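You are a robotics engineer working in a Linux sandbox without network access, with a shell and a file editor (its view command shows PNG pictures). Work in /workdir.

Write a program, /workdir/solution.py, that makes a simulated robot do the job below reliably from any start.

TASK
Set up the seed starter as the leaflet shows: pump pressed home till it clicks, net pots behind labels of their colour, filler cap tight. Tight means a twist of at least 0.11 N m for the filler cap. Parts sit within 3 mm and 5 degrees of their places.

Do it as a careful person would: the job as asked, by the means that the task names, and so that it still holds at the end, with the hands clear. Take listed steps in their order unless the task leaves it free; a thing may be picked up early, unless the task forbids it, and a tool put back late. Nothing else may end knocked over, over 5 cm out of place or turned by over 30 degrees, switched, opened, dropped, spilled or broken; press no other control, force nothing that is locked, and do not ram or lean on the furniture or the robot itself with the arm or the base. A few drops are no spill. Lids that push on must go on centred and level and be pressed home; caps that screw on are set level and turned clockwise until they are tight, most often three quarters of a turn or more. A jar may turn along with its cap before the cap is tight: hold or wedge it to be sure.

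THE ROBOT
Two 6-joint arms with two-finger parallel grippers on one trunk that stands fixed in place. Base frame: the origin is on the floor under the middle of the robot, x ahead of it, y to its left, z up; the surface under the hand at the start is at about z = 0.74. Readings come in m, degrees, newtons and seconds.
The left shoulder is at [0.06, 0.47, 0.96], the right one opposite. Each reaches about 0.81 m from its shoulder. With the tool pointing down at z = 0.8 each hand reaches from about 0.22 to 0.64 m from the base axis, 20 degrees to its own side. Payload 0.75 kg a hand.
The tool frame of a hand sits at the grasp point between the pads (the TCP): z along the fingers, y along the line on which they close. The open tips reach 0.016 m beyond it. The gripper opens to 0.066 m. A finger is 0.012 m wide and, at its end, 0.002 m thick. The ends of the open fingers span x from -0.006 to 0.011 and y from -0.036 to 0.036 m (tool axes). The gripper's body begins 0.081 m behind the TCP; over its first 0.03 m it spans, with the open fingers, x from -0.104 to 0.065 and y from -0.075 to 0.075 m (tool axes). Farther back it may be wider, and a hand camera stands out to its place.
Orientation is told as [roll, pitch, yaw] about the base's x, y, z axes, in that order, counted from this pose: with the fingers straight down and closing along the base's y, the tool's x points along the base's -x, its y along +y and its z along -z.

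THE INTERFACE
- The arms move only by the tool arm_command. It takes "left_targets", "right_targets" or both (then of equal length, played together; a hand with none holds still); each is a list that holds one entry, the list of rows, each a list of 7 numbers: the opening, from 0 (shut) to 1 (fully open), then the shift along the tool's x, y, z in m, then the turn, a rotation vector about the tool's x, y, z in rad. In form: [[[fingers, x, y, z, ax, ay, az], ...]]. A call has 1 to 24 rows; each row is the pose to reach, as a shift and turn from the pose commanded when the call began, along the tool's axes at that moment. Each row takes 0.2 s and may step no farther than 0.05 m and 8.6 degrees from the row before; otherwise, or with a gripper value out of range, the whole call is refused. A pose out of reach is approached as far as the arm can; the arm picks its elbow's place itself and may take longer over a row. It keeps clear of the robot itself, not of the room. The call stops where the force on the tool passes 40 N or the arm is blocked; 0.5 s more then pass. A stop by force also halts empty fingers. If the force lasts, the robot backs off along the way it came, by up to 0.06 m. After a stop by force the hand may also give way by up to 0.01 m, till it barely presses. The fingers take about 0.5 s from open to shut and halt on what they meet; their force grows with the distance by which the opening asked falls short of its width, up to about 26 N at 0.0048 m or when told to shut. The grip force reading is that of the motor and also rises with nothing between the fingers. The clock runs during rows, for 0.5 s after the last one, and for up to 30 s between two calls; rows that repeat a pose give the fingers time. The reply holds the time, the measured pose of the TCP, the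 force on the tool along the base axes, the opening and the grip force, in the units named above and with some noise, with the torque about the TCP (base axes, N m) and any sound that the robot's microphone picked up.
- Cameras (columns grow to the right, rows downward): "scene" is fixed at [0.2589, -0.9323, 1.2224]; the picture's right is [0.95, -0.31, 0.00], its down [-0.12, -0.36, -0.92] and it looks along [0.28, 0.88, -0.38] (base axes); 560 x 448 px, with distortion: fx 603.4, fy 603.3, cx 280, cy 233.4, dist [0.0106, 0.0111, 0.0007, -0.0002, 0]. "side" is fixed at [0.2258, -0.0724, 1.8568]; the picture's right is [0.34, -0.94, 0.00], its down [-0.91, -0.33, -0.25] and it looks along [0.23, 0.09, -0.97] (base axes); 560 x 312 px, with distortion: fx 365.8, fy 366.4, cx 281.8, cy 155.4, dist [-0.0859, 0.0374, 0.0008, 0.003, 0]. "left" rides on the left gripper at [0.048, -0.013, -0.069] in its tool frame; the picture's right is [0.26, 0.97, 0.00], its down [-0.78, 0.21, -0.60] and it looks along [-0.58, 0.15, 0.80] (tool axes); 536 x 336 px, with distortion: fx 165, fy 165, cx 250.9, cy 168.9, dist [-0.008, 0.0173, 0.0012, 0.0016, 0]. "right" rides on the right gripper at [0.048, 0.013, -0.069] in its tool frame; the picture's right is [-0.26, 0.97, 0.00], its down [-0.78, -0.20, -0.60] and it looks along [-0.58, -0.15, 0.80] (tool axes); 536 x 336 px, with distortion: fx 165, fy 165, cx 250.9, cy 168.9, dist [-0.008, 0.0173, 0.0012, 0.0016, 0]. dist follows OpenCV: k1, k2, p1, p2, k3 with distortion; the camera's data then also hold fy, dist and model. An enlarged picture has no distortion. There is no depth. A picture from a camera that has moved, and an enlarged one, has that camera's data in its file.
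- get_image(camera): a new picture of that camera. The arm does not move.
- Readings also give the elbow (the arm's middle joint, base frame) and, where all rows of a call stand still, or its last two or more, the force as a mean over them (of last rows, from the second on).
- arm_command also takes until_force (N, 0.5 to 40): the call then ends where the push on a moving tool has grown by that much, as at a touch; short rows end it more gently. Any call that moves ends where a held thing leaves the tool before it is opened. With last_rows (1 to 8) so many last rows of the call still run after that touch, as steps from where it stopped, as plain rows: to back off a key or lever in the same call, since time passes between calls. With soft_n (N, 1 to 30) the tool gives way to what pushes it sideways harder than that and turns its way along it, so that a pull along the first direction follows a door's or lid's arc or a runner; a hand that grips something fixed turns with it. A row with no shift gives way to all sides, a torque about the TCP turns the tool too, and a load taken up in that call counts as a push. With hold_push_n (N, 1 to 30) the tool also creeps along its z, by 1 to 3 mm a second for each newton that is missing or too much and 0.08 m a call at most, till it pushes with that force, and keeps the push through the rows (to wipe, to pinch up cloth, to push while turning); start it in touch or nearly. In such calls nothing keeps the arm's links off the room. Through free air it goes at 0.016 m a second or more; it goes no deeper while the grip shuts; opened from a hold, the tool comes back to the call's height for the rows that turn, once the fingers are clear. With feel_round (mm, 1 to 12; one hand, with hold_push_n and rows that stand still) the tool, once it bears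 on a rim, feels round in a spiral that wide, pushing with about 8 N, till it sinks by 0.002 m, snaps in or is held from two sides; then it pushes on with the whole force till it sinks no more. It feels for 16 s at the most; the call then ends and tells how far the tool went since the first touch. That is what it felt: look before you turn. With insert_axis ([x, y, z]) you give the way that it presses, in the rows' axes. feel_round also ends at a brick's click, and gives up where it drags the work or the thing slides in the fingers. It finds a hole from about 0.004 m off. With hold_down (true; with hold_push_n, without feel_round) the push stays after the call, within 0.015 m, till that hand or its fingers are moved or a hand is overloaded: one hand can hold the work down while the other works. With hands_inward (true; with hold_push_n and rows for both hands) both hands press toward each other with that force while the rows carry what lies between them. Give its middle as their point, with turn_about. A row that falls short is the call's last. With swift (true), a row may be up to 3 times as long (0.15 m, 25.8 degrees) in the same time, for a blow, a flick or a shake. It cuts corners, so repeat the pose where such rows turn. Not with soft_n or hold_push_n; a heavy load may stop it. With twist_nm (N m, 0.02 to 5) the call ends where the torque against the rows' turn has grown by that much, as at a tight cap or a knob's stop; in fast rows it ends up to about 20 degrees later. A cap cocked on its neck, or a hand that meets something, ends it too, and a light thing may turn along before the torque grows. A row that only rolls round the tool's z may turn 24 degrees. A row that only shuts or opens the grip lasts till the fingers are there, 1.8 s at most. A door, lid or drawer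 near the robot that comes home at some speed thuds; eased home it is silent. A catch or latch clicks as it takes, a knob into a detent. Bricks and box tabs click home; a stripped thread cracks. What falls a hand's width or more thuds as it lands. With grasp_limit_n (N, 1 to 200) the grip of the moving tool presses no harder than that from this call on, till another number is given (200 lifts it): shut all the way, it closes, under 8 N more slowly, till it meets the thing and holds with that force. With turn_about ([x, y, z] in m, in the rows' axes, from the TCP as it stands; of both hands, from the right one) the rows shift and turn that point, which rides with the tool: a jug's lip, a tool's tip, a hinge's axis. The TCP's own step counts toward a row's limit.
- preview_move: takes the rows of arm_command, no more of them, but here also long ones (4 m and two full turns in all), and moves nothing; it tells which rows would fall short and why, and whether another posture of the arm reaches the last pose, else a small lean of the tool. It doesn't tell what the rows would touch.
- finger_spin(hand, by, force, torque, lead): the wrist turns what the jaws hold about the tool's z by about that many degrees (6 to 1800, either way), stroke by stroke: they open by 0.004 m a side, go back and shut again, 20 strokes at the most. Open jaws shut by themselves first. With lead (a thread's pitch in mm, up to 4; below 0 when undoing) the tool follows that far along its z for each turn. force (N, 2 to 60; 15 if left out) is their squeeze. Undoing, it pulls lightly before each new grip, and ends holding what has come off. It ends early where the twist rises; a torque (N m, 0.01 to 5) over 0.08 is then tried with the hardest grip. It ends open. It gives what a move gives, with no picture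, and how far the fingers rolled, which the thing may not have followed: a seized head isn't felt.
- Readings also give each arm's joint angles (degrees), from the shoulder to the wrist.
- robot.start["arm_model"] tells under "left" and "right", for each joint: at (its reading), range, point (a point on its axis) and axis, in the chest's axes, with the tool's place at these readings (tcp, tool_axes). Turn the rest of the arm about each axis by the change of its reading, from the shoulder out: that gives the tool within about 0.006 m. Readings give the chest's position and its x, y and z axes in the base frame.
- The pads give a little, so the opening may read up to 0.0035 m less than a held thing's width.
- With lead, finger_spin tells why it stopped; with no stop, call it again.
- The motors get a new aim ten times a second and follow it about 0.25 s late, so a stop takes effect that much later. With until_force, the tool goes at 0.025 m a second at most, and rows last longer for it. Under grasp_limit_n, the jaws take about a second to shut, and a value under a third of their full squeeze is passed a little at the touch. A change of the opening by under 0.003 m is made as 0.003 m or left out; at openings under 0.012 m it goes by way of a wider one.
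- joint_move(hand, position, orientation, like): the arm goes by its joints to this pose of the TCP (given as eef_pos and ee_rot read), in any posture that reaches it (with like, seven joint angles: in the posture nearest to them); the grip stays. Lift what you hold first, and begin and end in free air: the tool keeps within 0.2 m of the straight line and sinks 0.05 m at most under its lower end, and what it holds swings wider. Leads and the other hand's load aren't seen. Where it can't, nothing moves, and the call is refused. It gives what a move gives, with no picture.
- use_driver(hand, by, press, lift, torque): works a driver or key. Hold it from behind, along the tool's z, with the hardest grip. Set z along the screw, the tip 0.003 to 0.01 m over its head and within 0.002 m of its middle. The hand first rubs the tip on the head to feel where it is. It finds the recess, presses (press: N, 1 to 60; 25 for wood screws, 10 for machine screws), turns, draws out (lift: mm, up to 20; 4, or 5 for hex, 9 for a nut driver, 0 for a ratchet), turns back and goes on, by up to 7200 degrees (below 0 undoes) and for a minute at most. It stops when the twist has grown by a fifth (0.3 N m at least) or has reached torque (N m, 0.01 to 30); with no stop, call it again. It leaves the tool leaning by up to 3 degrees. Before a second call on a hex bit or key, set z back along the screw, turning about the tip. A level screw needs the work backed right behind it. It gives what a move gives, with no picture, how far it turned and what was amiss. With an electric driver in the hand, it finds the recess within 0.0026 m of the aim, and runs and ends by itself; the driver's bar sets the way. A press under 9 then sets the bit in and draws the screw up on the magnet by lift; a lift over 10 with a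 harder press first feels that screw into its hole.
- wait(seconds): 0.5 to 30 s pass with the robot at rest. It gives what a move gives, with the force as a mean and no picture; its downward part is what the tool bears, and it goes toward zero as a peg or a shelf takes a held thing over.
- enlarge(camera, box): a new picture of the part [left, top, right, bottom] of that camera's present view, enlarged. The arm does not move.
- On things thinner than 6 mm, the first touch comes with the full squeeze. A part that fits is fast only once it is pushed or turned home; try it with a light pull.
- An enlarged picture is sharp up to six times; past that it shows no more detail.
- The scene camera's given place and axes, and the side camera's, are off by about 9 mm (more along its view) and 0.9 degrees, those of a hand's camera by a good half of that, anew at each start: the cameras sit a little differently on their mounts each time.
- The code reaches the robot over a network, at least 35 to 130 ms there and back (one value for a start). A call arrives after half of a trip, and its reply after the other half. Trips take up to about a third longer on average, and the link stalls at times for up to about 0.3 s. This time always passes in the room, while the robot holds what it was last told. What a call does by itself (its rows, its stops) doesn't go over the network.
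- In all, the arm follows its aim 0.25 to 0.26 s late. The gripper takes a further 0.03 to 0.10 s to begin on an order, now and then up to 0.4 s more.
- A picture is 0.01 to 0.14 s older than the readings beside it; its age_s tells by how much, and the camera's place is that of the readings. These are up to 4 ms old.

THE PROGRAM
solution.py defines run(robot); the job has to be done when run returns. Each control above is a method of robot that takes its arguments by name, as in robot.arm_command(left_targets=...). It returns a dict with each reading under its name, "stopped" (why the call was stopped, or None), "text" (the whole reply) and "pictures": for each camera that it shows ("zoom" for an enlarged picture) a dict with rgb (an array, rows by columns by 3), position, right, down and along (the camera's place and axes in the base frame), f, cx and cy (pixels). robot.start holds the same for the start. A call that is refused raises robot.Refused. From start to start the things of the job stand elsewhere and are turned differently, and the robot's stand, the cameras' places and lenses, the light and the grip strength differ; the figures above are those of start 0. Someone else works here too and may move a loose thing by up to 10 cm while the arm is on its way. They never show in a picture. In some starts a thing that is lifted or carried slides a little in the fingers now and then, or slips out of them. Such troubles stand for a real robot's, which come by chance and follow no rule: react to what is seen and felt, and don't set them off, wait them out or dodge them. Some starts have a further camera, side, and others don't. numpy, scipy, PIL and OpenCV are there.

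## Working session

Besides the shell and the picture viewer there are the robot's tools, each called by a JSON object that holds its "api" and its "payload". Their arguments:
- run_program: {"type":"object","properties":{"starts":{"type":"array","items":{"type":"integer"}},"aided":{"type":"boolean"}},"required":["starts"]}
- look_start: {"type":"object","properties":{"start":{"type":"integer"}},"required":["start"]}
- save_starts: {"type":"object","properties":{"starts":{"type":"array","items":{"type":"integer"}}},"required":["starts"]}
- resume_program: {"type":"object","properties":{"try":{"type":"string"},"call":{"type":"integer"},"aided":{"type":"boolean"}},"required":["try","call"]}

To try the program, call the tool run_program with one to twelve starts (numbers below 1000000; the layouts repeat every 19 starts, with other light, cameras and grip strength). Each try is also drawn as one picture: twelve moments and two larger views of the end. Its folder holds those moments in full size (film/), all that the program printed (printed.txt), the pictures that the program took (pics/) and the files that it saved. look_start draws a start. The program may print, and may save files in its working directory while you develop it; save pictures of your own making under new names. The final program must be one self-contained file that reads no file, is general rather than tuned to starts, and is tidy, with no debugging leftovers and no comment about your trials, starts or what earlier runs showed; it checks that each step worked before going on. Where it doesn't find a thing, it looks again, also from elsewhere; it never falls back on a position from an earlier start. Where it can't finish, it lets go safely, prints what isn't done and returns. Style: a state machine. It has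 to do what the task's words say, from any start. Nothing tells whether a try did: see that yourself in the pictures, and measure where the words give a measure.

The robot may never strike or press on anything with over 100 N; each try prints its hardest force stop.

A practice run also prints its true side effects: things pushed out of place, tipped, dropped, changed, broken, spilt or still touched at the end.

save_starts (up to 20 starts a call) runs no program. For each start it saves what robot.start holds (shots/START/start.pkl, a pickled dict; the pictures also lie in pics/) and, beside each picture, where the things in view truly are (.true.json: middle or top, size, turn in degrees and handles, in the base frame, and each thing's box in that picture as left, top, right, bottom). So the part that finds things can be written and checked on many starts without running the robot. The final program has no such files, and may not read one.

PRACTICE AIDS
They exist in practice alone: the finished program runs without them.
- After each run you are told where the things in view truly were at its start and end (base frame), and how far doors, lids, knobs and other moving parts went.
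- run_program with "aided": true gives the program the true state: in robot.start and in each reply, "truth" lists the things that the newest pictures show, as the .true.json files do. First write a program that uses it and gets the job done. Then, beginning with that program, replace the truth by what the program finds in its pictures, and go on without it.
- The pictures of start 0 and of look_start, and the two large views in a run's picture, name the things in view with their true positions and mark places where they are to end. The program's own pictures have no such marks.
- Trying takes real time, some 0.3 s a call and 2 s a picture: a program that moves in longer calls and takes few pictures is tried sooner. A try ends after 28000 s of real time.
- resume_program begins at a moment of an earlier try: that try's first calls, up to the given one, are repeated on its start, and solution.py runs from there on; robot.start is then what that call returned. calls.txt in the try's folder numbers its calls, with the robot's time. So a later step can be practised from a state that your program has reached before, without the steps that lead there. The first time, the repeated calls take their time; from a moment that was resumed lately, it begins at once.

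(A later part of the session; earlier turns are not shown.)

```bash
cd /workdir; cat src/ma_looking.py src/mb_handling.py
```

```text
# ------------------------------------------------------------------------------- looking

REST_POSTURE = np.array([0, -25, 105, 0, 85, 0]) * DEG
CORNERS = np.array([(1, 1), (-1, -1), (1, -1), (-1, 1)])
SURVEY_POINTS = [(0.28, 0.36), (0.41, 0.36), (0.54, 0.36), (0.67, 0.36),
                 (0.67, 0.1), (0.54, 0.1), (0.41, 0.1), (0.28, 0.1)]


def give_way(world, arm):
    """Takes the other arm to its rest, so that this one has the table to itself."""
    for other in world.arms:
        if other is not arm and np.abs(other.joints - REST_POSTURE).max() > 10 * DEG:
            world.travel(other, REST_POSTURE)


def nearest_arm(world, point):
    return min(world.arms, key=lambda arm: length(arm.shoulder[:3, 3] - point) + bool(arm.held))


def look_at(world, arm, point, distances, field, earlier=(), toward=UP, weight=1.0):
    """A picture of a point, from about a given direction and unlike earlier ones; None if there is no way."""
    give_way(world, arm)
    joints, ways = viewpoints(arm, point, distances)
    cost = strain(joints) + weight * np.arccos(np.clip(ways @ toward, -1, 1))
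    unlike = [length(joints - view.joints) for view in earlier if view.arm is arm]
    cost += -2 * np.minimum(np.min(unlike, 0), 1.5) if unlike else 0.3 * journey(arm, joints)
    return snap(arm, point, field) if visit(world, arm, joints, cost) else None


def survey(world, toward=UP):
    """Overlapping pictures of the whole table."""
    views = []
    for arm in world.arms:
        give_way(world, arm)
        for x, y in SURVEY_POINTS:
            point = np.array([x, np.copysign(y, arm.shoulder[Y, 3]), TABLE_TOP])
            joints, ways = viewpoints(arm, point, [0.33, 0.38])
            cost = (strain(joints) + 4 * np.arccos(np.clip(ways @ toward, -1, 1)) + 0.5 * journey(arm, joints)
                    + 4 * arm.camera(joints)[:, X, X] ** 2)
            if visit(world, arm, joints, cost):
                views.append(snap(arm, point, 0.3))
    return views


def sight(world, view, thing, covariance, radius=0.0, pose=None):
    """The best fit of a part within a radius of where it is expected."""
    tracer = Tracer(view, thing.kind.mesh, world.others(thing))
    expected = inverse(view.pose) @ (thing.pose if pose is None else pose)
    starts = [expected] + [tracer.search(expected, radius * part) for part in (0.4, 1.0) if radius]
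    return max((tracer.fit(start, expected, covariance) for start in starts), key=lambda sighting: sighting.merit)


def best_of_lookalikes(world, view, thing, sighting):
    """A sighting, or that of a pose which looks much the same if it fits clearly better."""
    poses = [sighting.pose @ change for change in thing.kind.lookalikes]
    near = partial(spread, level=4 * MM, height=2 * MM, lean=3 * DEG, yaw=3 * DEG)
    rivals = [sight(world, view, thing, near(pose, apply(pose, thing.kind.mesh.centre)), 5 * MM, pose)
              for pose in poses if not world.phantom(thing.kind, pose)]
    return max([sighting, *rivals], key=lambda each: each.merit + 11 * (each is sighting))


def sight_resting(world, view, thing):
    """The best fit of a loose part near where it is believed to be; one that lies may have tipped to another rest."""
    kind, heading = thing.kind, np.arctan2(thing.pose[Y, Z], thing.pose[X, Z])
    lies = thing.points[:, Z].min() < MAT_TOP + 4 * MM and lean_of(thing.pose) > 45 * DEG
    tipped = [world.settled(kind, planar(*thing.centre[:2], MAT_TOP, heading) @ rest) for rest in kind.rests
              if lies and 6 * DEG < abs(lean_of(rest) - lean_of(thing.pose)) < 25 * DEG]
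    sightings = [sight(world, view, thing, resting_spread(world, kind, pose), 10 * MM, pose)
                 for pose in [thing.pose, *tipped]]
    return best_of_lookalikes(world, view, thing, max(sightings, key=lambda sighting: sighting.merit))


def sight_in_all(world, views, thing, pose, covariance, radius, margin=0.0):
    """A part's pose from several pictures in turn; None unless most of them show it."""
    shown = 0
    for view in views:
        drift = spread(pose, apply(pose, thing.kind.mesh.centre), 0.5 * MM, 0.5 * MM, 0.2 * DEG, 0.2 * DEG)
        sighting = sight(world, view, thing, covariance + drift, 2 * MM if shown else radius, pose)
        if credible(sighting, thing.kind) and sighting.match > thing.kind.least_match + margin:
            pose, shown = sighting.pose, shown + 1
            covariance = np.linalg.inv(np.linalg.inv(covariance + drift) + 0.5 * sighting.information)
    return pose if shown > len(views) / 2 else None


def close_up(arm, thing):
    return snap(arm, thing.centre, 2 * thing.kind.mesh.radius + 30 * MM)


def measure_grasp(world, arm, closely=False):
    """Finds in pictures how the part sits in the fingers; tells whether it was seen there.

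    Behind another part or before one of its own colour, a faint outline where it is expected has to do.
    """
    thing, faint = arm.held, None
    views = [close_up(arm, thing)]
    if closely and thing.kind.mesh.radius > 50 * MM:
        views.append(snap(arm, thing.pose[:3, 3] + 10 * MM * UP, 70 * MM))
    for looseness, swings in ((1.0, [0]), (3.0, [0, 15, -15, 30, -30, 50, -50, 70, -70, 90, -90])):
        play = np.array([2 * MM * looseness, 0.6 * MM, 2 * MM * looseness, 1.2 * DEG, 3 * DEG * looseness, 1.2 * DEG])
        holds = [about(Y, swing * DEG) @ arm.hold @ slip for swing in swings for slip in [np.eye(4), *thing.kind.slips]]
        spreads = [transport(hold) @ np.diag(play ** 2) @ transport(hold).T for hold in holds]
        sightings = [sight(world, views[0], thing, covariance, 5 * MM * looseness, arm.hand() @ hold)
                     for hold, covariance in zip(holds, spreads)]
        best = int(np.argmax([sighting.merit + 5 * (sighting is sightings[0]) for sighting in sightings]))
        if credible(sightings[best], thing.kind):
            pose = sight_in_all(world, views, thing, sightings[best].pose, spreads[best], 0) if views[1:] else None
            thing.pose = sightings[best].pose if pose is None else pose
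            arm.grasp = replace(arm.grasp, pose=inverse(thing.pose) @ arm.hand())
            return True
        faint = faint or sightings[0]
    moved = length(apply(faint.pose, thing.kind.mesh.centre) - thing.centre)
    return faint.match > 0.6 * thing.kind.least_match and moved < 3 * MM


def look_around(world, point, count, field, farther=0.0):
    """Pictures of a point from several sides."""
    views, distances = [], np.array([0.9 * field + 0.06, 1.1 * field + 0.08]) + farther
    for _ in range(count):
        view = look_at(world, nearest_arm(world, point), point, distances, field, views, weight=3.0)
        views += [view] if view else []
    return views


def look_over(world, tank):
    """Pictures of the tank from its four corners, slanted so as to see under the hood."""
    point, ways = tank.centre + 50 * MM * UP, unit(np.c_[CORNERS * 0.6, np.ones(4)]) @ tank.pose[:3, :3].T
    views = [look_at(world, nearest_arm(world, point + way), point, [0.26, 0.32], 0.22, toward=way, weight=4.0)
             for way in ways[np.argsort(ways[:, Y])]]
    return [view for view in views if view]


def hunt(world, kind, tank):
    """Looks closely on and around the tank for a part that the surveys have not shown."""
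    bearers = [tank, *tank.riders]
    views = look_around(world, tank.centre, 4, 0.22)
    chart = Chart(world, views, bearers)
    found = chart.find(kind, 1, 0.12, chart.guesses_on(kind, bearers), 13 * MM)
    for aside in CORNERS * [0.12, 0.08]:
        if not found:
            views += look_around(world, apply(tank.pose, np.r_[aside, 0]), 2, 0.26)
            chart = Chart(world, views)
            found = chart.find(kind, 1, 0.08, chart.guesses(kind, 14, kind.rests + kind.props))
    return found[0] if found else None


def label_hues(world, view, tank):
    """For each label along the tank's x axis, how its colour differs from that of the wall above and below it."""
    def chroma(place, heights):
        points = apply(tank.pose, grid(place * HOLE_PITCH + np.arange(-18, 19, 3), [-64.5], heights) * MM)
        hidden = [thing.kind.mesh.hides((inverse(thing.pose) @ view.pose)[:3, 3], apply(inverse(thing.pose), points))
                  for thing in world.things]
        pixels = view.pixels(apply(inverse(view.pose), points))[None]
        weights = sample(view.clear, pixels)[0] * ~np.any(hidden, 0)
        return weights @ sample(view.chroma(), pixels)[0] / (weights.sum() + 5)

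    return np.array([chroma(place, np.arange(20, 43, 2)) - chroma(place, [6, 9, 53, 56]) for place in (-1, 0, 1)])


def label_order(hues):
    """The order of the pots' colours that suits the labels' hues clearly better than any other, or None."""
    scores = {order: np.sum(hues * unit(np.array([COLOURS[colour][:2] for colour in order])))
              for order in permutations(POT_COLOURS)}
    best, second = sorted(scores, key=scores.get, reverse=True)[:2]
    return best if scores[best] > scores[second] + 0.15 else None
# ------------------------------------------------------------------------------ handling

CREEP = 2.5 * MM
SLIDE_FORCE = 5.0
# Readings of the wrist, in N m; they include about 0.06 of its own friction.
TWIST_FELT, TWIST_TIGHT = 0.13, 0.29


def backed(hand, distance):
    return hand @ shift(-UP * distance)


def move_freely(arm, hand, step=0.012):
    if arm.go(hand, step):
        raise Trouble(f"the {arm.side} hand was stopped: {arm.reply['stopped']}")


def hover(world, arm, hand, opening):
    """Brings the open hand to where it begins its approach to a pose."""
    give_way(world, arm)
    arm.opening = opening
    world.travel(arm, arm.solve(backed(hand, STANDOFF)))


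def close_on(arm, hand, grip, squeeze):
    """Approaches a pose along the fingers and shuts them there."""
    move_freely(arm, backed(hand, 0.55 * STANDOFF))
    arm.settle(backed(hand, 0.55 * STANDOFF), 1.5 * MM)
    move_freely(arm, hand, 2 * CREEP)
    if length(arm.hand()[:3, 3] - hand[:3, 3]) > 6 * MM:
        raise Trouble("the fingers met something on their way to a grip")
    arm.settle(hand, 1.2 * MM, tries=2)
    shut_on(arm, grip, squeeze)


def shut_on(arm, grip, squeeze):
    arm.grip(0, squeeze)
    for _ in range(4):
        if arm.width > grip.width + 2 * MM:
            arm.pause()
    if not -6 * MM < arm.width - grip.width < 4 * MM:
        raise Trouble(f"the fingers shut to {arm.width / MM:.0f} mm instead of {grip.width / MM:.0f}")


def let_go(arm, opening):
    """Opens the fingers and draws them back."""
    arm.held = None
    arm.grip(opening)
    move_freely(arm, backed(arm.hand(), 0.3 * STANDOFF), 2 * CREEP)
    move_freely(arm, backed(arm.hand(), 0.7 * STANDOFF))


def withdraw(world, arm):
    """Gets a hand clear after a failed step: upward with what it holds, or backward with open fingers."""
    if arm.held and abs(arm.width - arm.grasp.width) > 8 * MM:
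        world.things.remove(arm.held)
        arm.held = None
    if not arm.held and arm.opening == 0:
        arm.relax()
        arm.grip(arm.width + 6 * MM)
    for _ in range(4):
        if world.room(arm, arm.joints, ignore=[other for other in world.arms]) > 25 * MM:
            return
        ways = [raised(arm.hand(), 20 * MM), backed(arm.hand(), 20 * MM)]
        ways = [way for way in ways[::1 if arm.held else -1] if np.isfinite(strain(arm.solve(way)))]
        if not ways or arm.go(ways[0], 2 * CREEP):
            return


def slide(arm, hands):
    """Drags what the hand holds along a row of poses, leaning into the friction, and closes in on the last."""
    ways = unit(np.diff(hands[:, :3, 3], axis=0) * [1, 1, 0])
    if arm.follow(arm.solve(hands[1:]), np.c_[SLIDE_FORCE * ways, 0 * ways]):
        raise Trouble(f"the tank does not slide: {arm.reply['stopped']}")
    lead = np.zeros(6)
    for _ in range(3):
        miss = arm.solve(hands[-1]) - arm.joints
        if length(hands[-1, :2, 3] - arm.hand()[:2, 3]) < 6 * MM and np.abs(miss).max() < 3 * DEG:
            return
        lead = np.clip(lead + 0.7 * miss, -5 * DEG, 5 * DEG)
        push = SLIDE_FORCE * unit((hands[-1, :3, 3] - arm.hand()[:3, 3]) * [1, 1, 0])
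        if arm.follow(np.linspace(arm.joints, arm.joints + miss + lead, 5)[1:], np.r_[push, 0, 0, 0]):
            return


class Fitter:
    """Moves the part in a hand about its seat; heights and offsets are counted from there."""

    def __init__(self, world, arm, seat):
        self.world, self.arm, self.seat = world, arm, seat

    def hand(self, height, offset=(0.0, 0.0), tilt=np.eye(4)):
        return self.seat @ shift([*offset, height]) @ tilt @ self.arm.grasp.pose

    @property
    def place(self):
        """Where the part's foot is."""
        return (inverse(self.seat) @ self.arm.hand() @ self.arm.hold)[:3, 3]

    def poise(self, height, offset=(0.0, 0.0), tilt=np.eye(4), within=0.7 * MM):
        move_freely(self.arm, self.hand(height, offset, tilt), 3 * CREEP)
        self.arm.settle(self.hand(height, offset, tilt), within, self.arm.hold[:3, 3])

    def centre(self, height):
        """Centres the part, which hangs free, as finely as the arm can."""
        self.arm.settle(self.hand(height), 0.6 * MM, self.arm.hold[:3, 3], 8)

    def push(self, down, sideways=(0.0, 0.0)):
        """The wrench at the fingertips for a force at the part's foot."""
        force = self.seat[:3, :3] @ [*sideways, -down]
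        return np.r_[force, np.cross(self.arm.hand()[:3, :3] @ self.arm.hold[:3, 3], force)]

    def lower(self, height, offset=(0.0, 0.0), tilt=np.eye(4), force=0.0, sideways=(0.0, 0.0), step=CREEP):
        """Lowers the part toward a height, pushing as told, and tells at what height it stays."""
        self.arm.go(self.hand(height, offset, tilt), step, push=self.push(force, sideways), rest=1)
        return self.place[Z]

    def enter_straight(self, mouth, offset=(0.0, 0.0)):
        """Tells whether the part goes into its seat when it is lowered with an offset."""
        self.poise(mouth + 4 * MM, offset)
        return self.lower(mouth - 7 * MM, offset) < mouth - 3 * MM

    def feel_rim(self, mouth):
        """The height at which the part bears on the rim of its seat."""
        self.poise(mouth + 4 * MM, (4 * MM, 4 * MM), within=1.5 * MM)
        rim = self.lower(mouth - 6 * MM, (4 * MM, 4 * MM))
        self.rise(6 * MM)
        return max(rim, mouth - 4 * MM)

    def rise(self, height):
        move_freely(self.arm, raised(self.arm.hand(), height), CREEP)

    def enter_by_corner(self, mouth, half, dip, sway, corner, over):
        """Dips one corner of a square end into its seat, slides it against both walls and rights the part.

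        An end that goes aside by more than `sway` has missed the walls. `over` tells that the part
        has the hole and goes over its seat.
        """
        pivot, slope = np.r_[corner * half, 0], corner * dip / (2 * half)
        tilts = shift(pivot) @ rigid(np.outer([1, 0.5, 0], [0, 0, 0, -slope[Y], slope[X], 0])) @ shift(-pivot)
        clear = corner * (2 * MM if over else -2 * MM)
        if not np.isfinite(strain(self.arm.solve(self.hand(mouth + 4 * MM, clear, tilts[0])))):
            return False
        self.poise(mouth + 4 * MM, clear, tilts[0])
        corner_height = self.lower(mouth - dip - MM, clear, tilts[0], force=1.0) - dip
        for tilt in tilts:
            self.lower(min(corner_height, mouth - dip + MM) - 2 * MM, -clear * (2.0 if over else 0.5), tilt, 1.5,
                       -np.sign(clear) * (1.0 if over else 1.5), step=MM)
            if length(self.place[:2]) > sway:
                self.rise(8 * MM)
                return False
        return self.lower(max(mouth - 9 * MM, -MM), force=2.0) < mouth - 4.5 * MM


OFFSETS = np.array([(0, 0), (1, 0), (-0.5, 0.87), (-0.5, -0.87), (0.5, 0.87), (-1, 0), (0.5, -0.87)])
# These are let go while they hang centred in or over their seats, and slide the rest of the way.
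SLIDING = (CONE, DOME)
# These have to be pressed or screwed home, and then stay.
LOCKING = (PUMP, CAP)
# Half the sides of the end that enters, how far one corner of it dips first, and how far its seat may sway.
SQUARE_ENDS = {DECK: (94.5, 23.5, 4.5, 7), POST: (11, 7, 2.2, 6), HOOD: (8, 5, 1.9, 14)}


def set_down(fitter):
    fitter.poise(8 * MM, within=2 * MM)
    fitter.lower(-0.5 * MM)
    fitter.arm.relax()


def hang_over(fitter, slot):
    """Brings a dome just over the rim of its pot: taken farther by the hand, it drags the pot and the deck about."""
    fitter.poise(slot.mouth + 4 * MM, within=1.5 * MM)
    fitter.centre(slot.mouth + MM)


def insert(fitter, slot, gap):
    """Finds the way into the seat, and lowers the part until it rests there or is within a gap of it."""
    if slot.kind in SQUARE_ENDS:
        *half, dip, sway = np.array(SQUARE_ENDS[slot.kind]) * MM
        # The camera sees the post end on, and so tells the height of its foot poorly.
        mouth = fitter.feel_rim(slot.mouth) if slot.kind is POST else slot.mouth
        entered = any(fitter.enter_by_corner(mouth, np.array(half), dip, sway, corner, slot.kind is HOOD)
                      for corner in CORNERS)
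    else:
        entered = any(fitter.enter_straight(slot.mouth, offset) for offset in OFFSETS * 1.8 * MM)
    if not entered:
        raise Misfit(f"the {slot.kind.name} does not go in")
    if slot.kind is CONE:
        fitter.lower(gap + 2 * MM, step=1.6 * CREEP)
        fitter.centre(gap + MM)
    elif slot.kind not in (CAP, DOME):
        fitter.lower(gap - 0.5 * MM, step=1.6 * CREEP)
    if slot.kind in SQUARE_ENDS and not gap:
        for force in (12.0, 22.0, 32.0):
            fitter.lower(-MM, force=force)
    if fitter.place[Z] > gap + 9 * MM or length(fitter.place[:2]) > 8 * MM:
        raise Misfit(f"the {slot.kind.name} does not go home")


def press_home(fitter):
    """Presses harder and harder until the catch is heard."""
    for force in range(4, 45, 4):
        if fitter.arm.heard("snap"):
            fitter.lower(-MM, force=force)
            return
        fitter.lower(-MM, force=force)
    raise Misfit("the pump did not click")


def free_stroke(fitter, height, opening):
    """The longest clockwise sweep about the seat, in steps of 2 degrees, that the wrist and its surroundings allow."""
    turns = about(Z, -np.arange(-360, 361, 2) * DEG)
    joints = fitter.arm.solve(fitter.hand(height, tilt=turns))
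    fine = (strain(joints) < 6) & (fitter.world.room(fitter.arm, joints, opening) > 2.5 * MM)
    fine[1:] &= np.abs(np.diff(joints, axis=0)).max(1) < 15 * DEG
    runs = np.split(np.arange(len(fine)), np.flatnonzero(~fine))
    return turns[max((run[fine[run]] for run in runs), key=len)[:100]]


def screw_on(fitter):
    """Turns the cap on the neck, stroke by stroke, until it resists well beyond the twist that is asked for."""
    arm, turned, twists = fitter.arm, 0, [0.0]
    opening, height = arm.grasp.width + 5 * MM, fitter.place[Z]
    arm.grasp = replace(CAP.grips[0])
    while turned < 1200:
        height = np.clip(height, MM, 5 * MM)
        turns = free_stroke(fitter, height, opening)
        if len(turns) < 15:
            raise Trouble("there is no room to turn the cap")
        arm.relax()
        arm.grip(opening)
        arm.follow(joint_path(arm, [arm.joints, arm.solve(fitter.hand(height, tilt=turns[0]))])[1:])
        arm.settle(fitter.hand(height, tilt=turns[0]))
        shut_on(arm, arm.grasp, CAP.squeeze)
        index = 0
        while index < len(turns) - 1:
            stride = min(4 if twists[-1] < TWIST_FELT else 1, len(turns) - 1 - index)
            index, turned = index + stride, turned + 2 * stride
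            arm.go(fitter.hand(fitter.place[Z], tilt=turns[index]), push=fitter.push(3.0), rest=1)
            twists.append(arm.twist)
            if min(twists[-2:]) > TWIST_TIGHT or np.mean(twists[-12:]) > 0.8 * TWIST_TIGHT:
                return
        height = fitter.place[Z]
    raise Misfit("the cap does not get tight")
```

```bash
cd /workdir; cat src/mc_job.py
```

```text
# --------------------------------------------------------------------- the state machine

TRIES_PER_PART, TRIES_IN_ALL, STEPS_IN_ALL = 10, 40, 900


class Job:
    """The state machine. Each state is a method that does one step and returns the next state."""

    def __init__(self, robot):
        self.arms = [Arm(robot, side) for side in ("left", "right")]
        self.world, self.calibration = World(self.arms), Calibration(self.arms)
        self.views, self.slots, self.labels = [], [], None
        self.tank = self.tank_way = None
        self.tank_just_seen = self.inspection_due = False
        self.pulls = self.tank_searches = 0
        self.part = self.slot = self.move = None
        self.troubles, self.steps = [], 0
        self.state = "wake"

    @property
    def failures(self):
        """How often the work on the current place has gone wrong."""
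        return self.troubles.count(self.slot)

    def step(self):
        self.steps += 1
        if self.steps == STEPS_IN_ALL:
            self.state = "finish"
        try:
            self.state = getattr(self, self.state)()
        except Exception as trouble:
            print(f"{self.state}: {trouble}")
            self.state = self.state_after(trouble)

    def state_after(self, trouble):
        self.troubles.append(self.slot)
        if self.state in ("pick", "pull_tank") and self.move:
            self.move.grip.cost += 2.0
        if self.state in ("finish", "clear_hands"):
            return "clear_hands" if self.failures < 3 else "done"
        if self.failures >= TRIES_PER_PART or len(self.troubles) >= TRIES_IN_ALL:
            return "finish"
        return "retry" if isinstance(trouble, Misfit) and self.failures % 3 else "recover"

    # Getting to know the table.

    def wake(self):
        """Each hand camera finds its own fingers, and so its place on the hand."""
        for arm in self.arms:
            for turn in (0, 35, -35):
                self.world.travel(arm, REST_POSTURE + np.eye(6)[5] * turn * DEG)
                sighting = sight_fingers(snap(arm, apply(arm.hand(), -12 * MM * UP), 0.08))
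                if sighting.match > 0.65:
                    self.calibration.add(sighting, of_tank=False)
                    break
        return "survey_table"

    def survey_table(self):
        self.views = survey(self.world, unit(UP - [0.15 * (len(self.troubles) % 3), 0, 0]))
        for arm in self.arms:
            arm.colour_cast = colour_cast([view for view in self.views if view.arm is arm])
        if self.world.mat:
            find_fixtures(self.world, self.views)
        return "find_tank"

    def find_tank(self):
        """Tries the places where the tank was or seems to be, and calibrates the arms on it."""
        self.tank_searches += 1
        chart = Chart(self.world, self.views, but=self.world.things)
        guesses = [poses[len(poses) // 4] for poses in chart.guesses(TANK, 4)]
        for guess in ([self.tank.pose] if self.tank else []) + guesses:
            point = apply(guess, TANK.mesh.centre)
            view = self.look_at_tank(nearest_arm(self.world, point), point, 0.25)
            sightings = [self.sight_tank(view, guess @ turn, [], False) for turn in about(Z, [0, np.pi]) if view]
            if any(sightings):
                best = max(filter(None, sightings), key=lambda sighting: sighting.merit)
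                if self.tank is None:
                    self.tank = Thing(TANK, best.pose)
                    self.world.things.append(self.tank)
                self.tank_came_to(best.pose, self.first(view.arm))
                self.tank_searches = 0
                return "find_parts"
        raise Trouble("the tank was not found")

    def look_at_tank(self, arm, point, field, earlier=()):
        """A picture from above; after a search in vain, from the side of the post, where the hood hides little."""
        slanted = self.tank is not None and self.tank_searches > 1
        aspect = (unit(UP + 0.8 * self.tank.pose[:3, Y]), 4.0) if slanted else ()
        return look_at(self.world, arm, point, [0.24, 0.3], field, earlier, *aspect)

    def sight_tank(self, view, pose, occluders, sure):
        """Fits the tank, of which a part that has slipped from the hand may hide some: the deck its whole opening."""
        tank = self.tank
        if self.part and self.part.kind is DECK:
            tank = Thing(TANK, tank.pose, [*tank.riders, Thing(DECK, tank.pose @ shift(np.array(DECK_SEAT) * MM))])
        return sight_tank(view, tank, pose, occluders, sure, self.tank_searches)

    def tank_came_to(self, pose, arms):
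        """Takes note that the tank stands about there now, and measures it with these arms."""
        self.tank.move_to(self.world.settled(TANK, planar(*pose[:3, 3], yaw_of(pose))))
        level = self.world.mat is None or self.world.rests_level(TANK, self.tank.pose, 8 * MM)
        self.calibration.new_station(self.tank.pose, *(() if level else (4 * DEG, 4 * MM)))
        count = 3 if self.world.mat else 5
        for arm in arms:
            if not arm.held and self.view_tank(arm, count) < count - 1:
                raise Trouble("the tank was not seen well enough")
        self.tank_just_seen = True

    def first(self, arm):
        return sorted(self.arms, key=lambda other: other is not arm)

    def view_tank(self, arm, count):
        """Looks at the tank from several sides, which calibrates the arm; tells how many looks showed it."""
        views, shown = [], 0
        while shown < count and len(views) < count + 3:
            view = self.look_at_tank(arm, self.tank.centre, 0.23, views)
            if view is None:
                break
            views.append(view)
            sighting = self.sight_tank(view, self.tank.pose, self.world.others(self.tank), shown > 1)
            if sighting:
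                self.calibration.add(sighting)
                self.tank.move_to(self.calibration.tank)
                shown += 1
        return shown

    def find_parts(self):
        """Finds all loose parts afresh; where they were last seen serves only as a hint."""
        world = self.world
        find_fixtures(world, self.views)
        known = [self.tank, *self.tank.riders] + [arm.held for arm in self.arms if arm.held]
        if self.slot and self.part and self.part not in known and self.found_at_seat():
            known.append(self.part)
        former, world.things = [thing for thing in world.things if thing not in known], known
        world.fixtures.append(UNSURVEYED)
        for effort in range(4):
            if self.missing() and effort == 2:
                self.views += survey(world, unit(UP - [0.5, 0, 0]))
            for doubt in world.doubts[:5] if effort % 2 else []:
                self.views += look_around(world, doubt.centre, 2, 0.12 + doubt.kind.mesh.radius, 0.1)
            self.find_missing(former + world.doubts * bool(effort), 0.03 if effort % 2 else 0.18)
        world.fixtures.remove(UNSURVEYED)
        posts = [thing.pose for thing in world.things if thing.kind is POST and thing not in known]
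        world.holders = [Obstacle(POST_HOLDER, pose) for pose in posts if lean_of(pose) < 10 * DEG] or world.holders
        self.views = []
        return "read_labels"

    def missing(self):
        kinds = list(KIT)
        for thing in self.world.others(self.tank):
            kinds.remove(thing.kind)
        return kinds

    def find_missing(self, hints, margin):
        chart, missing = Chart(self.world, self.views), self.missing()
        for kind in dict.fromkeys(missing):
            count, hinted = missing.count(kind), [[thing.pose] for thing in hints if thing.kind is kind]
            found = chart.find(kind, count, margin, chain(hinted, chart.guesses(kind, 3 * count + 11)))
            self.world.things += found
            chart.explain(found)
        self.world.doubts = chart.doubts

    def found_at_seat(self):
        """Tells whether the current part is seen in, on or just beside its seat, and takes note of its pose."""
        part, seat = self.part, self.seat()
        if length((part.centre - apply(seat, part.kind.mesh.centre))[:2]) > 0.12:
            return False
        views = look_around(self.world, apply(seat, part.kind.mesh.centre), 3, 0.1 + part.kind.mesh.radius)
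        for start in seat, raised(seat, self.slot.mouth / 2), raised(seat, self.slot.mouth):
            loose = spread(start, apply(start, part.kind.mesh.centre), 7 * MM, 7 * MM, 10 * DEG, 10 * DEG)
            pose = sight_in_all(self.world, views, part, start, loose, 12 * MM, 0.1)
            if pose is not None and not self.world.phantom(part.kind, pose):
                part.pose = pose
                return True
        return False

    def read_labels(self):
        """Reads the colours of the labels, if the tank's front can be seen where it stands."""
        views, hues = [], 0
        toward, point = unit(UP - self.tank.pose[:3, Y]), apply(self.tank.pose, np.array([0, -64, 31]) * MM)
        for arm in self.arms * 2:
            if self.labels is None and (self.tank_placed() or toward[X] < 0.3):
                view = look_at(self.world, arm, point, [0.2, 0.26], 0.18, views, toward, 8)
                if view:
                    views.append(view)
                    hues += label_hues(self.world, view, self.tank)
                    self.labels = label_order(hues)
        if not self.tank_placed():
            return "clear_way"
        if self.labels is None:
            raise Trouble("the labels could not be read")
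        self.slots = self.slots or leaflet_slots(self.labels)
        return "next_part"

    # Bringing the tank within reach.

    def tank_placed(self):
        """Whether the tank stands well; one that cannot be brought there may stay farther off."""
        off = motion_of(inverse(tank_goal(self.world, self.tank)) @ self.tank.pose)
        worst = max(length(off[:2]) / (28 * MM), abs(off[5]) / (12 * DEG), lean_of(self.tank.pose) / (1.2 * DEG))
        return worst < (1 if self.pulls < 5 else 4)

    def clear_way(self):
        self.part = self.slot = self.move = None
        plan = plan_tank_way(self.world, self.tank)
        if plan is None:
            self.pulls += 2
            raise Trouble("the tank has no way to the front")
        self.tank_way, blockers = plan
        self.part = next(iter([arm.held for arm in self.arms if arm.held] + blockers), None)
        return "plan" if self.part else "pull_tank"

    def pull_tank(self):
        self.pulls += 1
        plan = plan_pull(self.world, self.tank, self.tank_way)
        if plan is None:
            raise Trouble("no hand can take hold of the tank")
        self.move, count = plan
        arm, grip = self.move.arm, self.move.grip
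        hover(self.world, arm, self.tank.pose @ grip.pose, self.move.berth.opening(grip))
        self.watch_tank(arm)
        close_on(arm, self.tank.pose @ grip.pose, grip, TANK.squeeze)
        try:
            slide(arm, self.tank_way[:count] @ grip.pose)
        finally:
            self.tank.move_to(arm.hand() @ inverse(grip.pose))
        arm.relax()
        let_go(arm, self.move.berth.opening(grip))
        self.tank_came_to(self.tank.pose, self.first(arm))
        return "read_labels"

    def watch_tank(self, arm):
        """Checks the tank's pose in a picture from where the hand is, and sharpens it for work nearby."""
        view, expected = snap(arm, self.tank.centre, 0.2), self.calibration.tank
        near = spread(expected, arm.hand()[:3, 3], 2 * MM, 2 * MM, 0.5 * DEG, 0.5 * DEG)
        sighting = sight(self.world, view, self.tank, near, 4 * MM, expected)
        moved = length(apply(sighting.pose, TANK.points) - apply(expected, TANK.points)).max()
        if sighting.match > 0.62 and moved < 3 * MM:
            self.calibration.add(sighting)
            self.tank.move_to(sight(self.world, view, self.tank, near / 9, pose=self.calibration.tank).pose)
        elif not (self.tank_just_seen and sighting.match > 0.4):
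            raise Trouble("the tank is not where it was")
        self.tank_just_seen = False

    # Moving one part.

    def next_part(self):
        """Takes up the leaflet's next step, with the part that is in hand or nearest to its seat."""
        self.slot = next((slot for slot in self.slots if slot.thing is None), None)
        if self.slot is None:
            return "inspect" if self.inspection_due else "finish"
        kind, goal = self.slot.kind, apply(self.seat(), self.slot.kind.mesh.centre)
        for arm in self.arms:
            if arm.held and arm.held.kind is not kind:
                self.put_aside(arm)
        loose = [thing for thing in self.world.things if thing.kind is kind and thing not in self.tank.riders]
        self.part = min(loose, key=lambda thing: 0 if self.world.holder(thing) else length(thing.centre - goal),
                        default=None)
        if self.part is None:
            return "search"
        if self.inspection_due:
            return "inspect"
        seated = length(self.part.centre - goal) < 7 * MM and not self.world.holder(self.part)
        return "check" if seated and (self.slot.secured or kind not in LOCKING) else "plan"

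    def seat(self):
        return self.tank.pose @ self.slot.pose

    def plan(self):
        """Chooses the next pick or put: straight to the goal if that is good, else by way of the table."""
        world, part = self.world, self.part
        on_tank = self.slot and self.tank.distance(part.points).min() < 15 * MM
        berths = [Berth(part.pose, self.slot.rise, 4 * MM) if on_tank else Berth(part.pose)]
        if self.slot:
            berths += [Berth(raised(self.seat(), gap), self.slot.rise - gap, 3 * MM, 400 * gap, gap)
                       for gap in np.arange(0, self.slot.drop + MM, 2 * MM)]
            self.move = plan_move(world, part, berths)
            if self.move is None or self.move.cost > REGRASP_COST + 4:
                self.move = plan_move(world, part, berths + free_berths(world, part))
        else:
            lane = [Obstacle([block(135, 74, 10, 0, 62)], pose) for pose in self.tank_way[::2]]
            self.move = plan_move(world, part, berths + free_berths(world, part, lane, 0.0))
        if self.move is None:
            raise Trouble(f"no way to move the {part.kind.name}")
        return "carry" if self.move.arm.held else "pick"

    def pick(self):
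        world, part, move, arm = self.world, self.part, self.move, self.move.arm
        grip = replace(move.grip, pose=inverse(part.pose) @ move.pose @ move.grip.pose)
        hover(world, arm, part.pose @ grip.pose, move.berth.opening(grip))
        sighting = sight_resting(world, close_up(arm, part), part)
        if not credible(sighting, part.kind):
            raise Trouble(f"the {part.kind.name} is not where it was")
        former, part.pose = Thing(part.kind, part.pose), sighting.pose
        if length(part.pose[:3, Z] - former.pose[:3, Z]) > 0.2 or length(part.centre - former.centre) > 25 * MM:
            return "plan"
        world.misses.append(Thing(part.kind, part.pose))
        close_on(arm, part.pose @ grip.pose, grip, part.kind.squeeze)
        arm.held, arm.grasp = part, replace(move.grip)
        if not measure_grasp(world, arm):
            arm.held = None
            raise Trouble(f"the {part.kind.name} is not seen in the fingers")
        world.misses.clear()
        if self.slot and part.kind in LOCKING and move.grip.fits:
            place = inverse(self.seat()) @ part.pose
            if length(place[:2, 3]) < 5 * MM and place[Z, 3] < 7.5 * MM and lean_of(place) < 10 * DEG:
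                self.move = Move(arm, arm.grasp, Berth(self.seat(), play=3 * MM), part.pose, 0.0)
                return "secure"
        move_freely(arm, raised(arm.hand(), move.berth.rise), 2 * CREEP)
        return "plan"

    def carry(self):
        """Brings the part over the place where it goes, and looks at how it sits in the fingers there.

        If that cannot be made out, the part has to be put down and taken anew.
        """
        move, arm = self.move, self.move.arm
        give_way(self.world, arm)
        self.world.travel(arm, arm.solve(raised(move.pose, move.berth.rise) @ arm.grasp.pose))
        if not measure_grasp(self.world, arm, move.berth.snug) and (move.berth.snug or self.failures < 2):
            arm.grasp.fits = False
            raise Trouble(f"the {self.part.kind.name} is not seen in the fingers")
        hands = move.pose[None] @ arm.grasp.pose
        if not np.isfinite(access_cost(self.world, arm, self.part, move.berth, arm.grasp, hands)):
            return "plan"
        return "fit" if move.berth.snug else "put_down"

    def put_down(self):
        move, arm = self.move, self.move.arm
        set_down(Fitter(self.world, arm, move.pose))
        let_go(arm, move.berth.opening(arm.grasp))
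        self.part.pose = self.world.settled(self.part.kind, move.pose)
        return "plan" if self.slot or not np.isfinite(move.berth.toll) else "clear_way"

    def fitter(self):
        """Moves the held part about its seat, turned as the plan has it."""
        twin = about(Z, yaw_of(inverse(self.move.berth.pose) @ self.move.pose))
        return Fitter(self.world, self.move.arm, self.seat() @ twin)

    def fit(self):
        move, arm, slot = self.move, self.move.arm, self.slot
        self.watch_tank(arm)
        fitter, arm.sounds = self.fitter(), ""
        if slot.kind is HOOD:
            self.aim_at_tenon(fitter)
        if slot.kind is DOME and self.failures % 2 == 0:
            hang_over(fitter, slot)
        else:
            insert(fitter, slot, move.berth.gap)
        return "secure"

    def secure(self):
        """Presses the pump home or screws the cap tight, and lets go of whichever part it is."""
        arm, slot = self.move.arm, self.slot
        try:
            if slot.kind is PUMP:
                press_home(self.fitter())
            if slot.kind is CAP:
                screw_on(self.fitter())
            slot.secured = True
        finally:
            if slot.kind not in SLIDING:
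                arm.relax()
            let_go(arm, self.move.berth.opening(arm.grasp))
        if slot.kind is CAP:
            self.tank_came_to(self.tank.pose, [arm])
        return "check"

    def aim_at_tenon(self, fitter):
        """The post has play in its socket: holds the hood aside, so that the camera sees where its top is."""
        post, arm = next(thing for thing in self.tank.riders if thing.kind is POST), fitter.arm
        aside = -22 * MM * unit(apply(inverse(fitter.seat), arm.camera()[:3, 3])[:2])
        move_freely(arm, fitter.hand(self.slot.rise, aside))
        near = spread(post.pose, post.pose[:3, 3], 0.5 * MM, 0.5 * MM, DEG, 1.5 * DEG)
        sighting = sight(self.world, snap(arm, apply(post.pose, 0.12 * UP), 0.08), post, near, 3 * MM)
        if credible(sighting, POST):
            post.pose = sighting.pose
        twist = (yaw_of(inverse(fitter.seat) @ post.pose) + np.pi / 2) % np.pi - np.pi / 2
        tenon = apply(inverse(fitter.seat) @ post.pose, 0.142 * UP)
        fitter.seat = fitter.seat @ planar(tenon[X], tenon[Y], 0.0, twist)

    def check(self):
        """Accepts the part if it is seen in its place, from where a hand is or else from several sides."""
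        part, slot, point = self.part, self.slot, apply(self.seat(), self.part.kind.mesh.centre)
        views = [close_up(arm, part) for arm in self.arms if length(arm.hand()[:3, 3] - part.centre) < 0.15]
        for more in (0, 3):
            views += look_around(self.world, point, more, 0.1 + part.kind.mesh.radius)
            poses = self.seen_in_place(slot, part, views)
            if poses:
                part.pose = poses[(len(poses) - 1) // 2]
                if self.misplacement(slot, part.pose) < (0.8 if slot.kind in SLIDING else 0.9) + 0.1 * self.failures:
                    slot.thing = part
                    self.tank.riders.append(part)
                    self.inspection_due = slot.kind in (CAP, HOOD) or any(arm.heard("thud") for arm in self.arms)
                    return "next_part"
        if not poses:
            raise Trouble(f"the {part.kind.name} is not seen in its place")
        raise Misfit(f"the {part.kind.name} does not sit well")

    def home(self, slot):
        return self.tank.pose @ slot.pose @ (HOOD_DROOP if slot.kind is HOOD else np.eye(4))

    def misplacement(self, slot, pose):
        """How far a pose is off, as a share of the 3 mm and 5 degrees that the task allows."""
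        home, centre = self.home(slot), slot.kind.mesh.centre
        turn = motion_of(inverse(home) @ pose)[3:] * [1, 1, bool(slot.kind.symmetry)]
        return max(length(apply(pose, centre) - apply(home, centre)) / (3 * MM), length(turn) / (5 * DEG))

    def seen_in_place(self, slot, part, views):
        """The part's pose in each view that shows it about in its place, the least misplaced first.

        Depth is poorly seen, so a part that seems neither raised nor cocked is taken to rest on its seat.
        A cone that is down in its pot has no room to be cocked.
        """
        home, poses = self.home(slot), []
        centre = apply(home, slot.kind.mesh.centre)
        loose = spread(home, centre, 2.5 * MM, 3 * MM, (0.3 if slot.kind is CONE else 3) * DEG, 3 * DEG)
        seated = spread(home, centre, 2.5 * MM, 0.1 * MM, 0.3 * DEG, 3 * DEG)
        for view in views:
            sighting = sight(self.world, view, part, loose, 5 * MM, home)
            rise = apply(sighting.pose, slot.kind.mesh.centre)[Z] - centre[Z]
            if rise < 2 * MM and lean_of(inverse(home) @ sighting.pose) < 4 * DEG:
                sighting = sight(self.world, view, part, seated, 4 * MM, home)
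            if slot.kind is DECK:
                sighting = best_of_lookalikes(self.world, view, part, sighting)
            poses += [sighting.pose] if credible(sighting, slot.kind) else []
        return sorted(poses, key=lambda pose: self.misplacement(slot, pose))

    # When something has gone wrong, and at the end.

    def retry(self):
        for arm in self.arms:
            withdraw(self.world, arm)
        return "plan"

    def recover(self):
        """Gets the hands clear and looks at everything anew, as any loose thing may have been moved."""
        for arm in self.arms:
            withdraw(self.world, arm)
        self.inspection_due = len(self.tank.riders) > 1 if self.tank else False
        return "survey_table"

    def search(self):
        self.part = hunt(self.world, self.slot.kind, self.tank)
        if self.part is None:
            self.troubles += [self.slot] * 2
            self.world.misses.clear()
            raise Trouble(f"the {self.slot.kind.name} was not found")
        self.world.things.append(self.part)
        return "next_part"

    def inspect(self):
        """Looks over the fitted parts, the uppermost first, and strikes off those that have been upset."""
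        views, upset = look_over(self.world, self.tank), []
        for slot in reversed(self.slots):
            if slot.thing and slot.kind not in LOCKING and self.seen_amiss(slot, views):
                self.slot, self.part, slot.thing = slot, slot.thing, None
                self.tank.riders.remove(self.part)
                self.world.things.remove(self.part)
                upset.append(self.part)
        self.world.things += upset
        self.inspection_due = False
        for arm in self.arms:
            arm.sounds = ""
        if upset:
            raise Trouble("no longer in place: " + ", ".join(part.kind.name for part in upset))
        return "next_part"

    def seen_amiss(self, slot, views):
        """Whether several pictures show a fitted part's place, but none of them the part in it."""
        near = spread(slot.thing.pose, slot.thing.centre, 1.5 * MM, 1.5 * MM, 2 * DEG, 2 * DEG)
        sightings = [sight(self.world, view, slot.thing, near, 3 * MM) for view in views]
        in_place = any(credible(each, slot.kind) and self.misplacement(slot, each.pose) < 1.5 for each in sightings)
        return not in_place and sum(each.share > 0.45 for each in sightings) > 1

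    def finish(self):
        undone = [slot.kind.name for slot in self.slots if slot.thing is None] if self.slots else ["any part"]
        print("Not fitted: " + ", ".join(undone) if undone else "The seed starter is set up.")
        self.slot, self.troubles = None, []
        return "clear_hands"

    def clear_hands(self):
        """Puts down what is still held and takes both hands clear."""
        for arm in self.arms:
            withdraw(self.world, arm)
            if arm.held:
                self.put_aside(arm)
            self.world.travel(arm, REST_POSTURE)
        return "done"

    def put_aside(self, arm):
        """Sets what an arm holds down on the table."""
        self.part = arm.held
        berths = [Berth(self.part.pose)] + free_berths(self.world, self.part, toll=0.0)
        self.move = plan_move(self.world, self.part, berths)
        if self.move is None:
            raise Trouble(f"no place to put the {self.part.kind.name}")
        give_way(self.world, arm)
        self.world.travel(arm, arm.solve(raised(self.move.pose, self.move.berth.rise) @ arm.grasp.pose))
        self.put_down()


def run(robot):
    job = Job(robot)
    while job.state != "done":
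        job.step()
```

```bash
cd /workdir; cat dev/cone231.py; cat runs/035_start239/printed.txt; cat runs/035_start241/printed.txt; sed -n 1,227p src/m3_kinds.py | grep -n -i -A22 "^HOOD\|class Kind" | head -120
```

```text
import rep,sys,json,numpy as np,cv2,types
S=rep.module('/workdir/src/core.py');MM,DEG=S.MM,S.DEG
run=sys.argv[1];tx,ty,tyaw,place=map(float,sys.argv[2].split(','));ims=[]
class A:
    joints=None;width=0.035;held=None;colour_cast=np.zeros(2)
    def camera(s,j=None): return s.T
    def mount(s): return S.shift([0,0,-1.])
for n in sys.argv[3:]:
    j=json.load(open(f'/workdir/runs/{run}/pics/{n}_zoom.json'));j['rgb']=cv2.imread(f'/workdir/runs/{run}/pics/{n}_zoom.png')[:,:,::-1].copy()
    a=A();a.T=S.camera_pose(j);v=S.View(a,j);v.clear=np.pad(np.ones(np.subtract(v.rgb.shape[:2],6),np.float32),3)
    T=S.planar(tx,ty,.74,tyaw*DEG);tank=S.Thing(S.TANK,T)
    slots=S.leaflet_slots(S.POT_COLOURS)
    tank.riders=[S.Thing(s.kind,T@s.pose) for s in slots[:5]]
    w=types.SimpleNamespace(things=[tank,*tank.riders]);w.others=lambda t:[o for o in w.things if o is not t]
    slot=slots[5+int(place)];pot=tank.riders[2+int(place)];cone=S.Thing(S.CONE,T@slot.pose);w.things.append(cone)
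    g=S.sight(w,v,pot,S.spread(pot.pose,a.T[:3,3],8*MM,8*MM,2*DEG,2*DEG),30*MM)
    best=None
    for r in (0,10*MM,25*MM):
        g=S.sight(w,v,pot,S.spread(pot.pose,pot.centre,8*MM,6*MM,.1*DEG,2*DEG),r)
        if best is None or g.merit>best.merit: best=g
    d=best.pose[:3,3]-pot.pose[:3,3];a.T=S.shift(-d)@a.T
    deck=tank.riders[1]
    g=S.Tracer(v,S.TANK.mesh,[],thing=tank).fit(S.inverse(a.T)@T,S.inverse(a.T)@T,S.spread(T,pot.centre,2*MM,5*MM,3*DEG,3*DEG),(12,8,5,3,2,2))
    a.T=T@S.inverse(g.seen)
    home=T@slot.pose;c=S.apply(home,S.CONE.mesh.centre)
    out=[]
    for name,th,cov in(('pot',pot,S.spread(pot.pose,pot.centre,2.5*MM,.1*MM,.3*DEG,3*DEG)),('loose',cone,S.spread(home,c,2.5*MM,3*MM,.3*DEG,3*DEG)),('seated',cone,S.spread(home,c,2.5*MM,.1*MM,.3*DEG,3*DEG))):
        s=S.sight(w,v,th,cov,5*MM)
        out.append('%s m%.2f s%.2f %s lean %.1f'%(name,s.match,s.share,((S.apply(s.pose,th.kind.mesh.centre)-th.centre)/MM).round(1),S.lean_of(s.pose)/DEG))
        if name!='pot':
            im=rep.draw(S,v,S.CONE.mesh,s.seen,s=3);u=(v.pixels(S.apply(S.inverse(a.T),c+.02*S.UP))*3).astype(int);ims.append(np.pad(im,((200,200),(200,200),(0,0)))[u[1]:u[1]+400,u[0]:u[0]+400])
    print(n,'tank m%.2f'%g.match,*out,sep=' | ')
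rep.show(ims,6,300)
pick: the lamp hood is not where it was
pick: the fingers shut to 0 mm instead of 22
The seed starter is set up.
fit: the tank is not where it was
pick: the lamp hood is not where it was
The seed starter is set up.
20:class Kind:
21-    """A kind of part. Its frame has z up and its origin at the foot, as the part is fitted.
22-
23-    `rests` are the ways in which it lies by itself and `props` those in which it may lean on something.
24-    `lookalikes` are changes of its pose that leave its outline much the same,
25-    and `slips` those that it is apt to make in the fingers.
26-    """
27-    name: str
28-    colours: list
29-    mesh: Mesh
30-    solids: list
31-    rests: list
32-    grips: list = field(default_factory=list)
33-    symmetry: int = 0
34-    squeeze: float = 200.0
35-    mass: float = 0.02
36-    least_match: float = 0.5
37-    props: list = ()
38-    lookalikes: list = ()
39-    slips: list = ()
40-
41-    def __post_init__(self):
42-        self.points = block_points(self.solids, 11 * MM)
--
212:HOOD_DROOP = shift([0, -3.8 * MM, 0]) @ about(X, 4 * DEG)
213-
214-
215-def leaflet_slots(labels):
216-    """The places of all parts in the leaflet's order, given the colours of the labels along the tank's x axis."""
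217-    holes = [(place * HOLE_PITCH, OPENING_Y) for place in (-1, 0, 1)]
218-    rows = [(PUMP, PUMP_SEAT, 7, 10, 72, 0), (DECK, DECK_SEAT[:2], DECK_SEAT[Z], 6, 28, 2),
219-            *[(POTS[colour], hole, 41, 32, 58, 8) for colour, hole in zip(labels, holes)],
220-            *[(CONE, hole, 44, 41, 60, 12) for hole in holes], *[(DOME, hole, 73, 12, 45, 0) for hole in holes],
221-            (CAP, NECK, 62, 10, 32, 0), (POST, SOCKET, 62, 24, 45, 0), (HOOD, SOCKET, 180, 23, 42, 0)]
222-    return [Slot(kind, shift(np.r_[place, height] * MM), *np.multiply(heights, MM))
223-            for kind, place, height, *heights in rows]
224-
225-
226-# The order in which parts are searched for: those that are easy to tell come first.
227-KIT = [HOOD, DECK, *POTS.values(), CAP, PUMP, DOME, DOME, DOME, CONE, CONE, CONE, POST]
```

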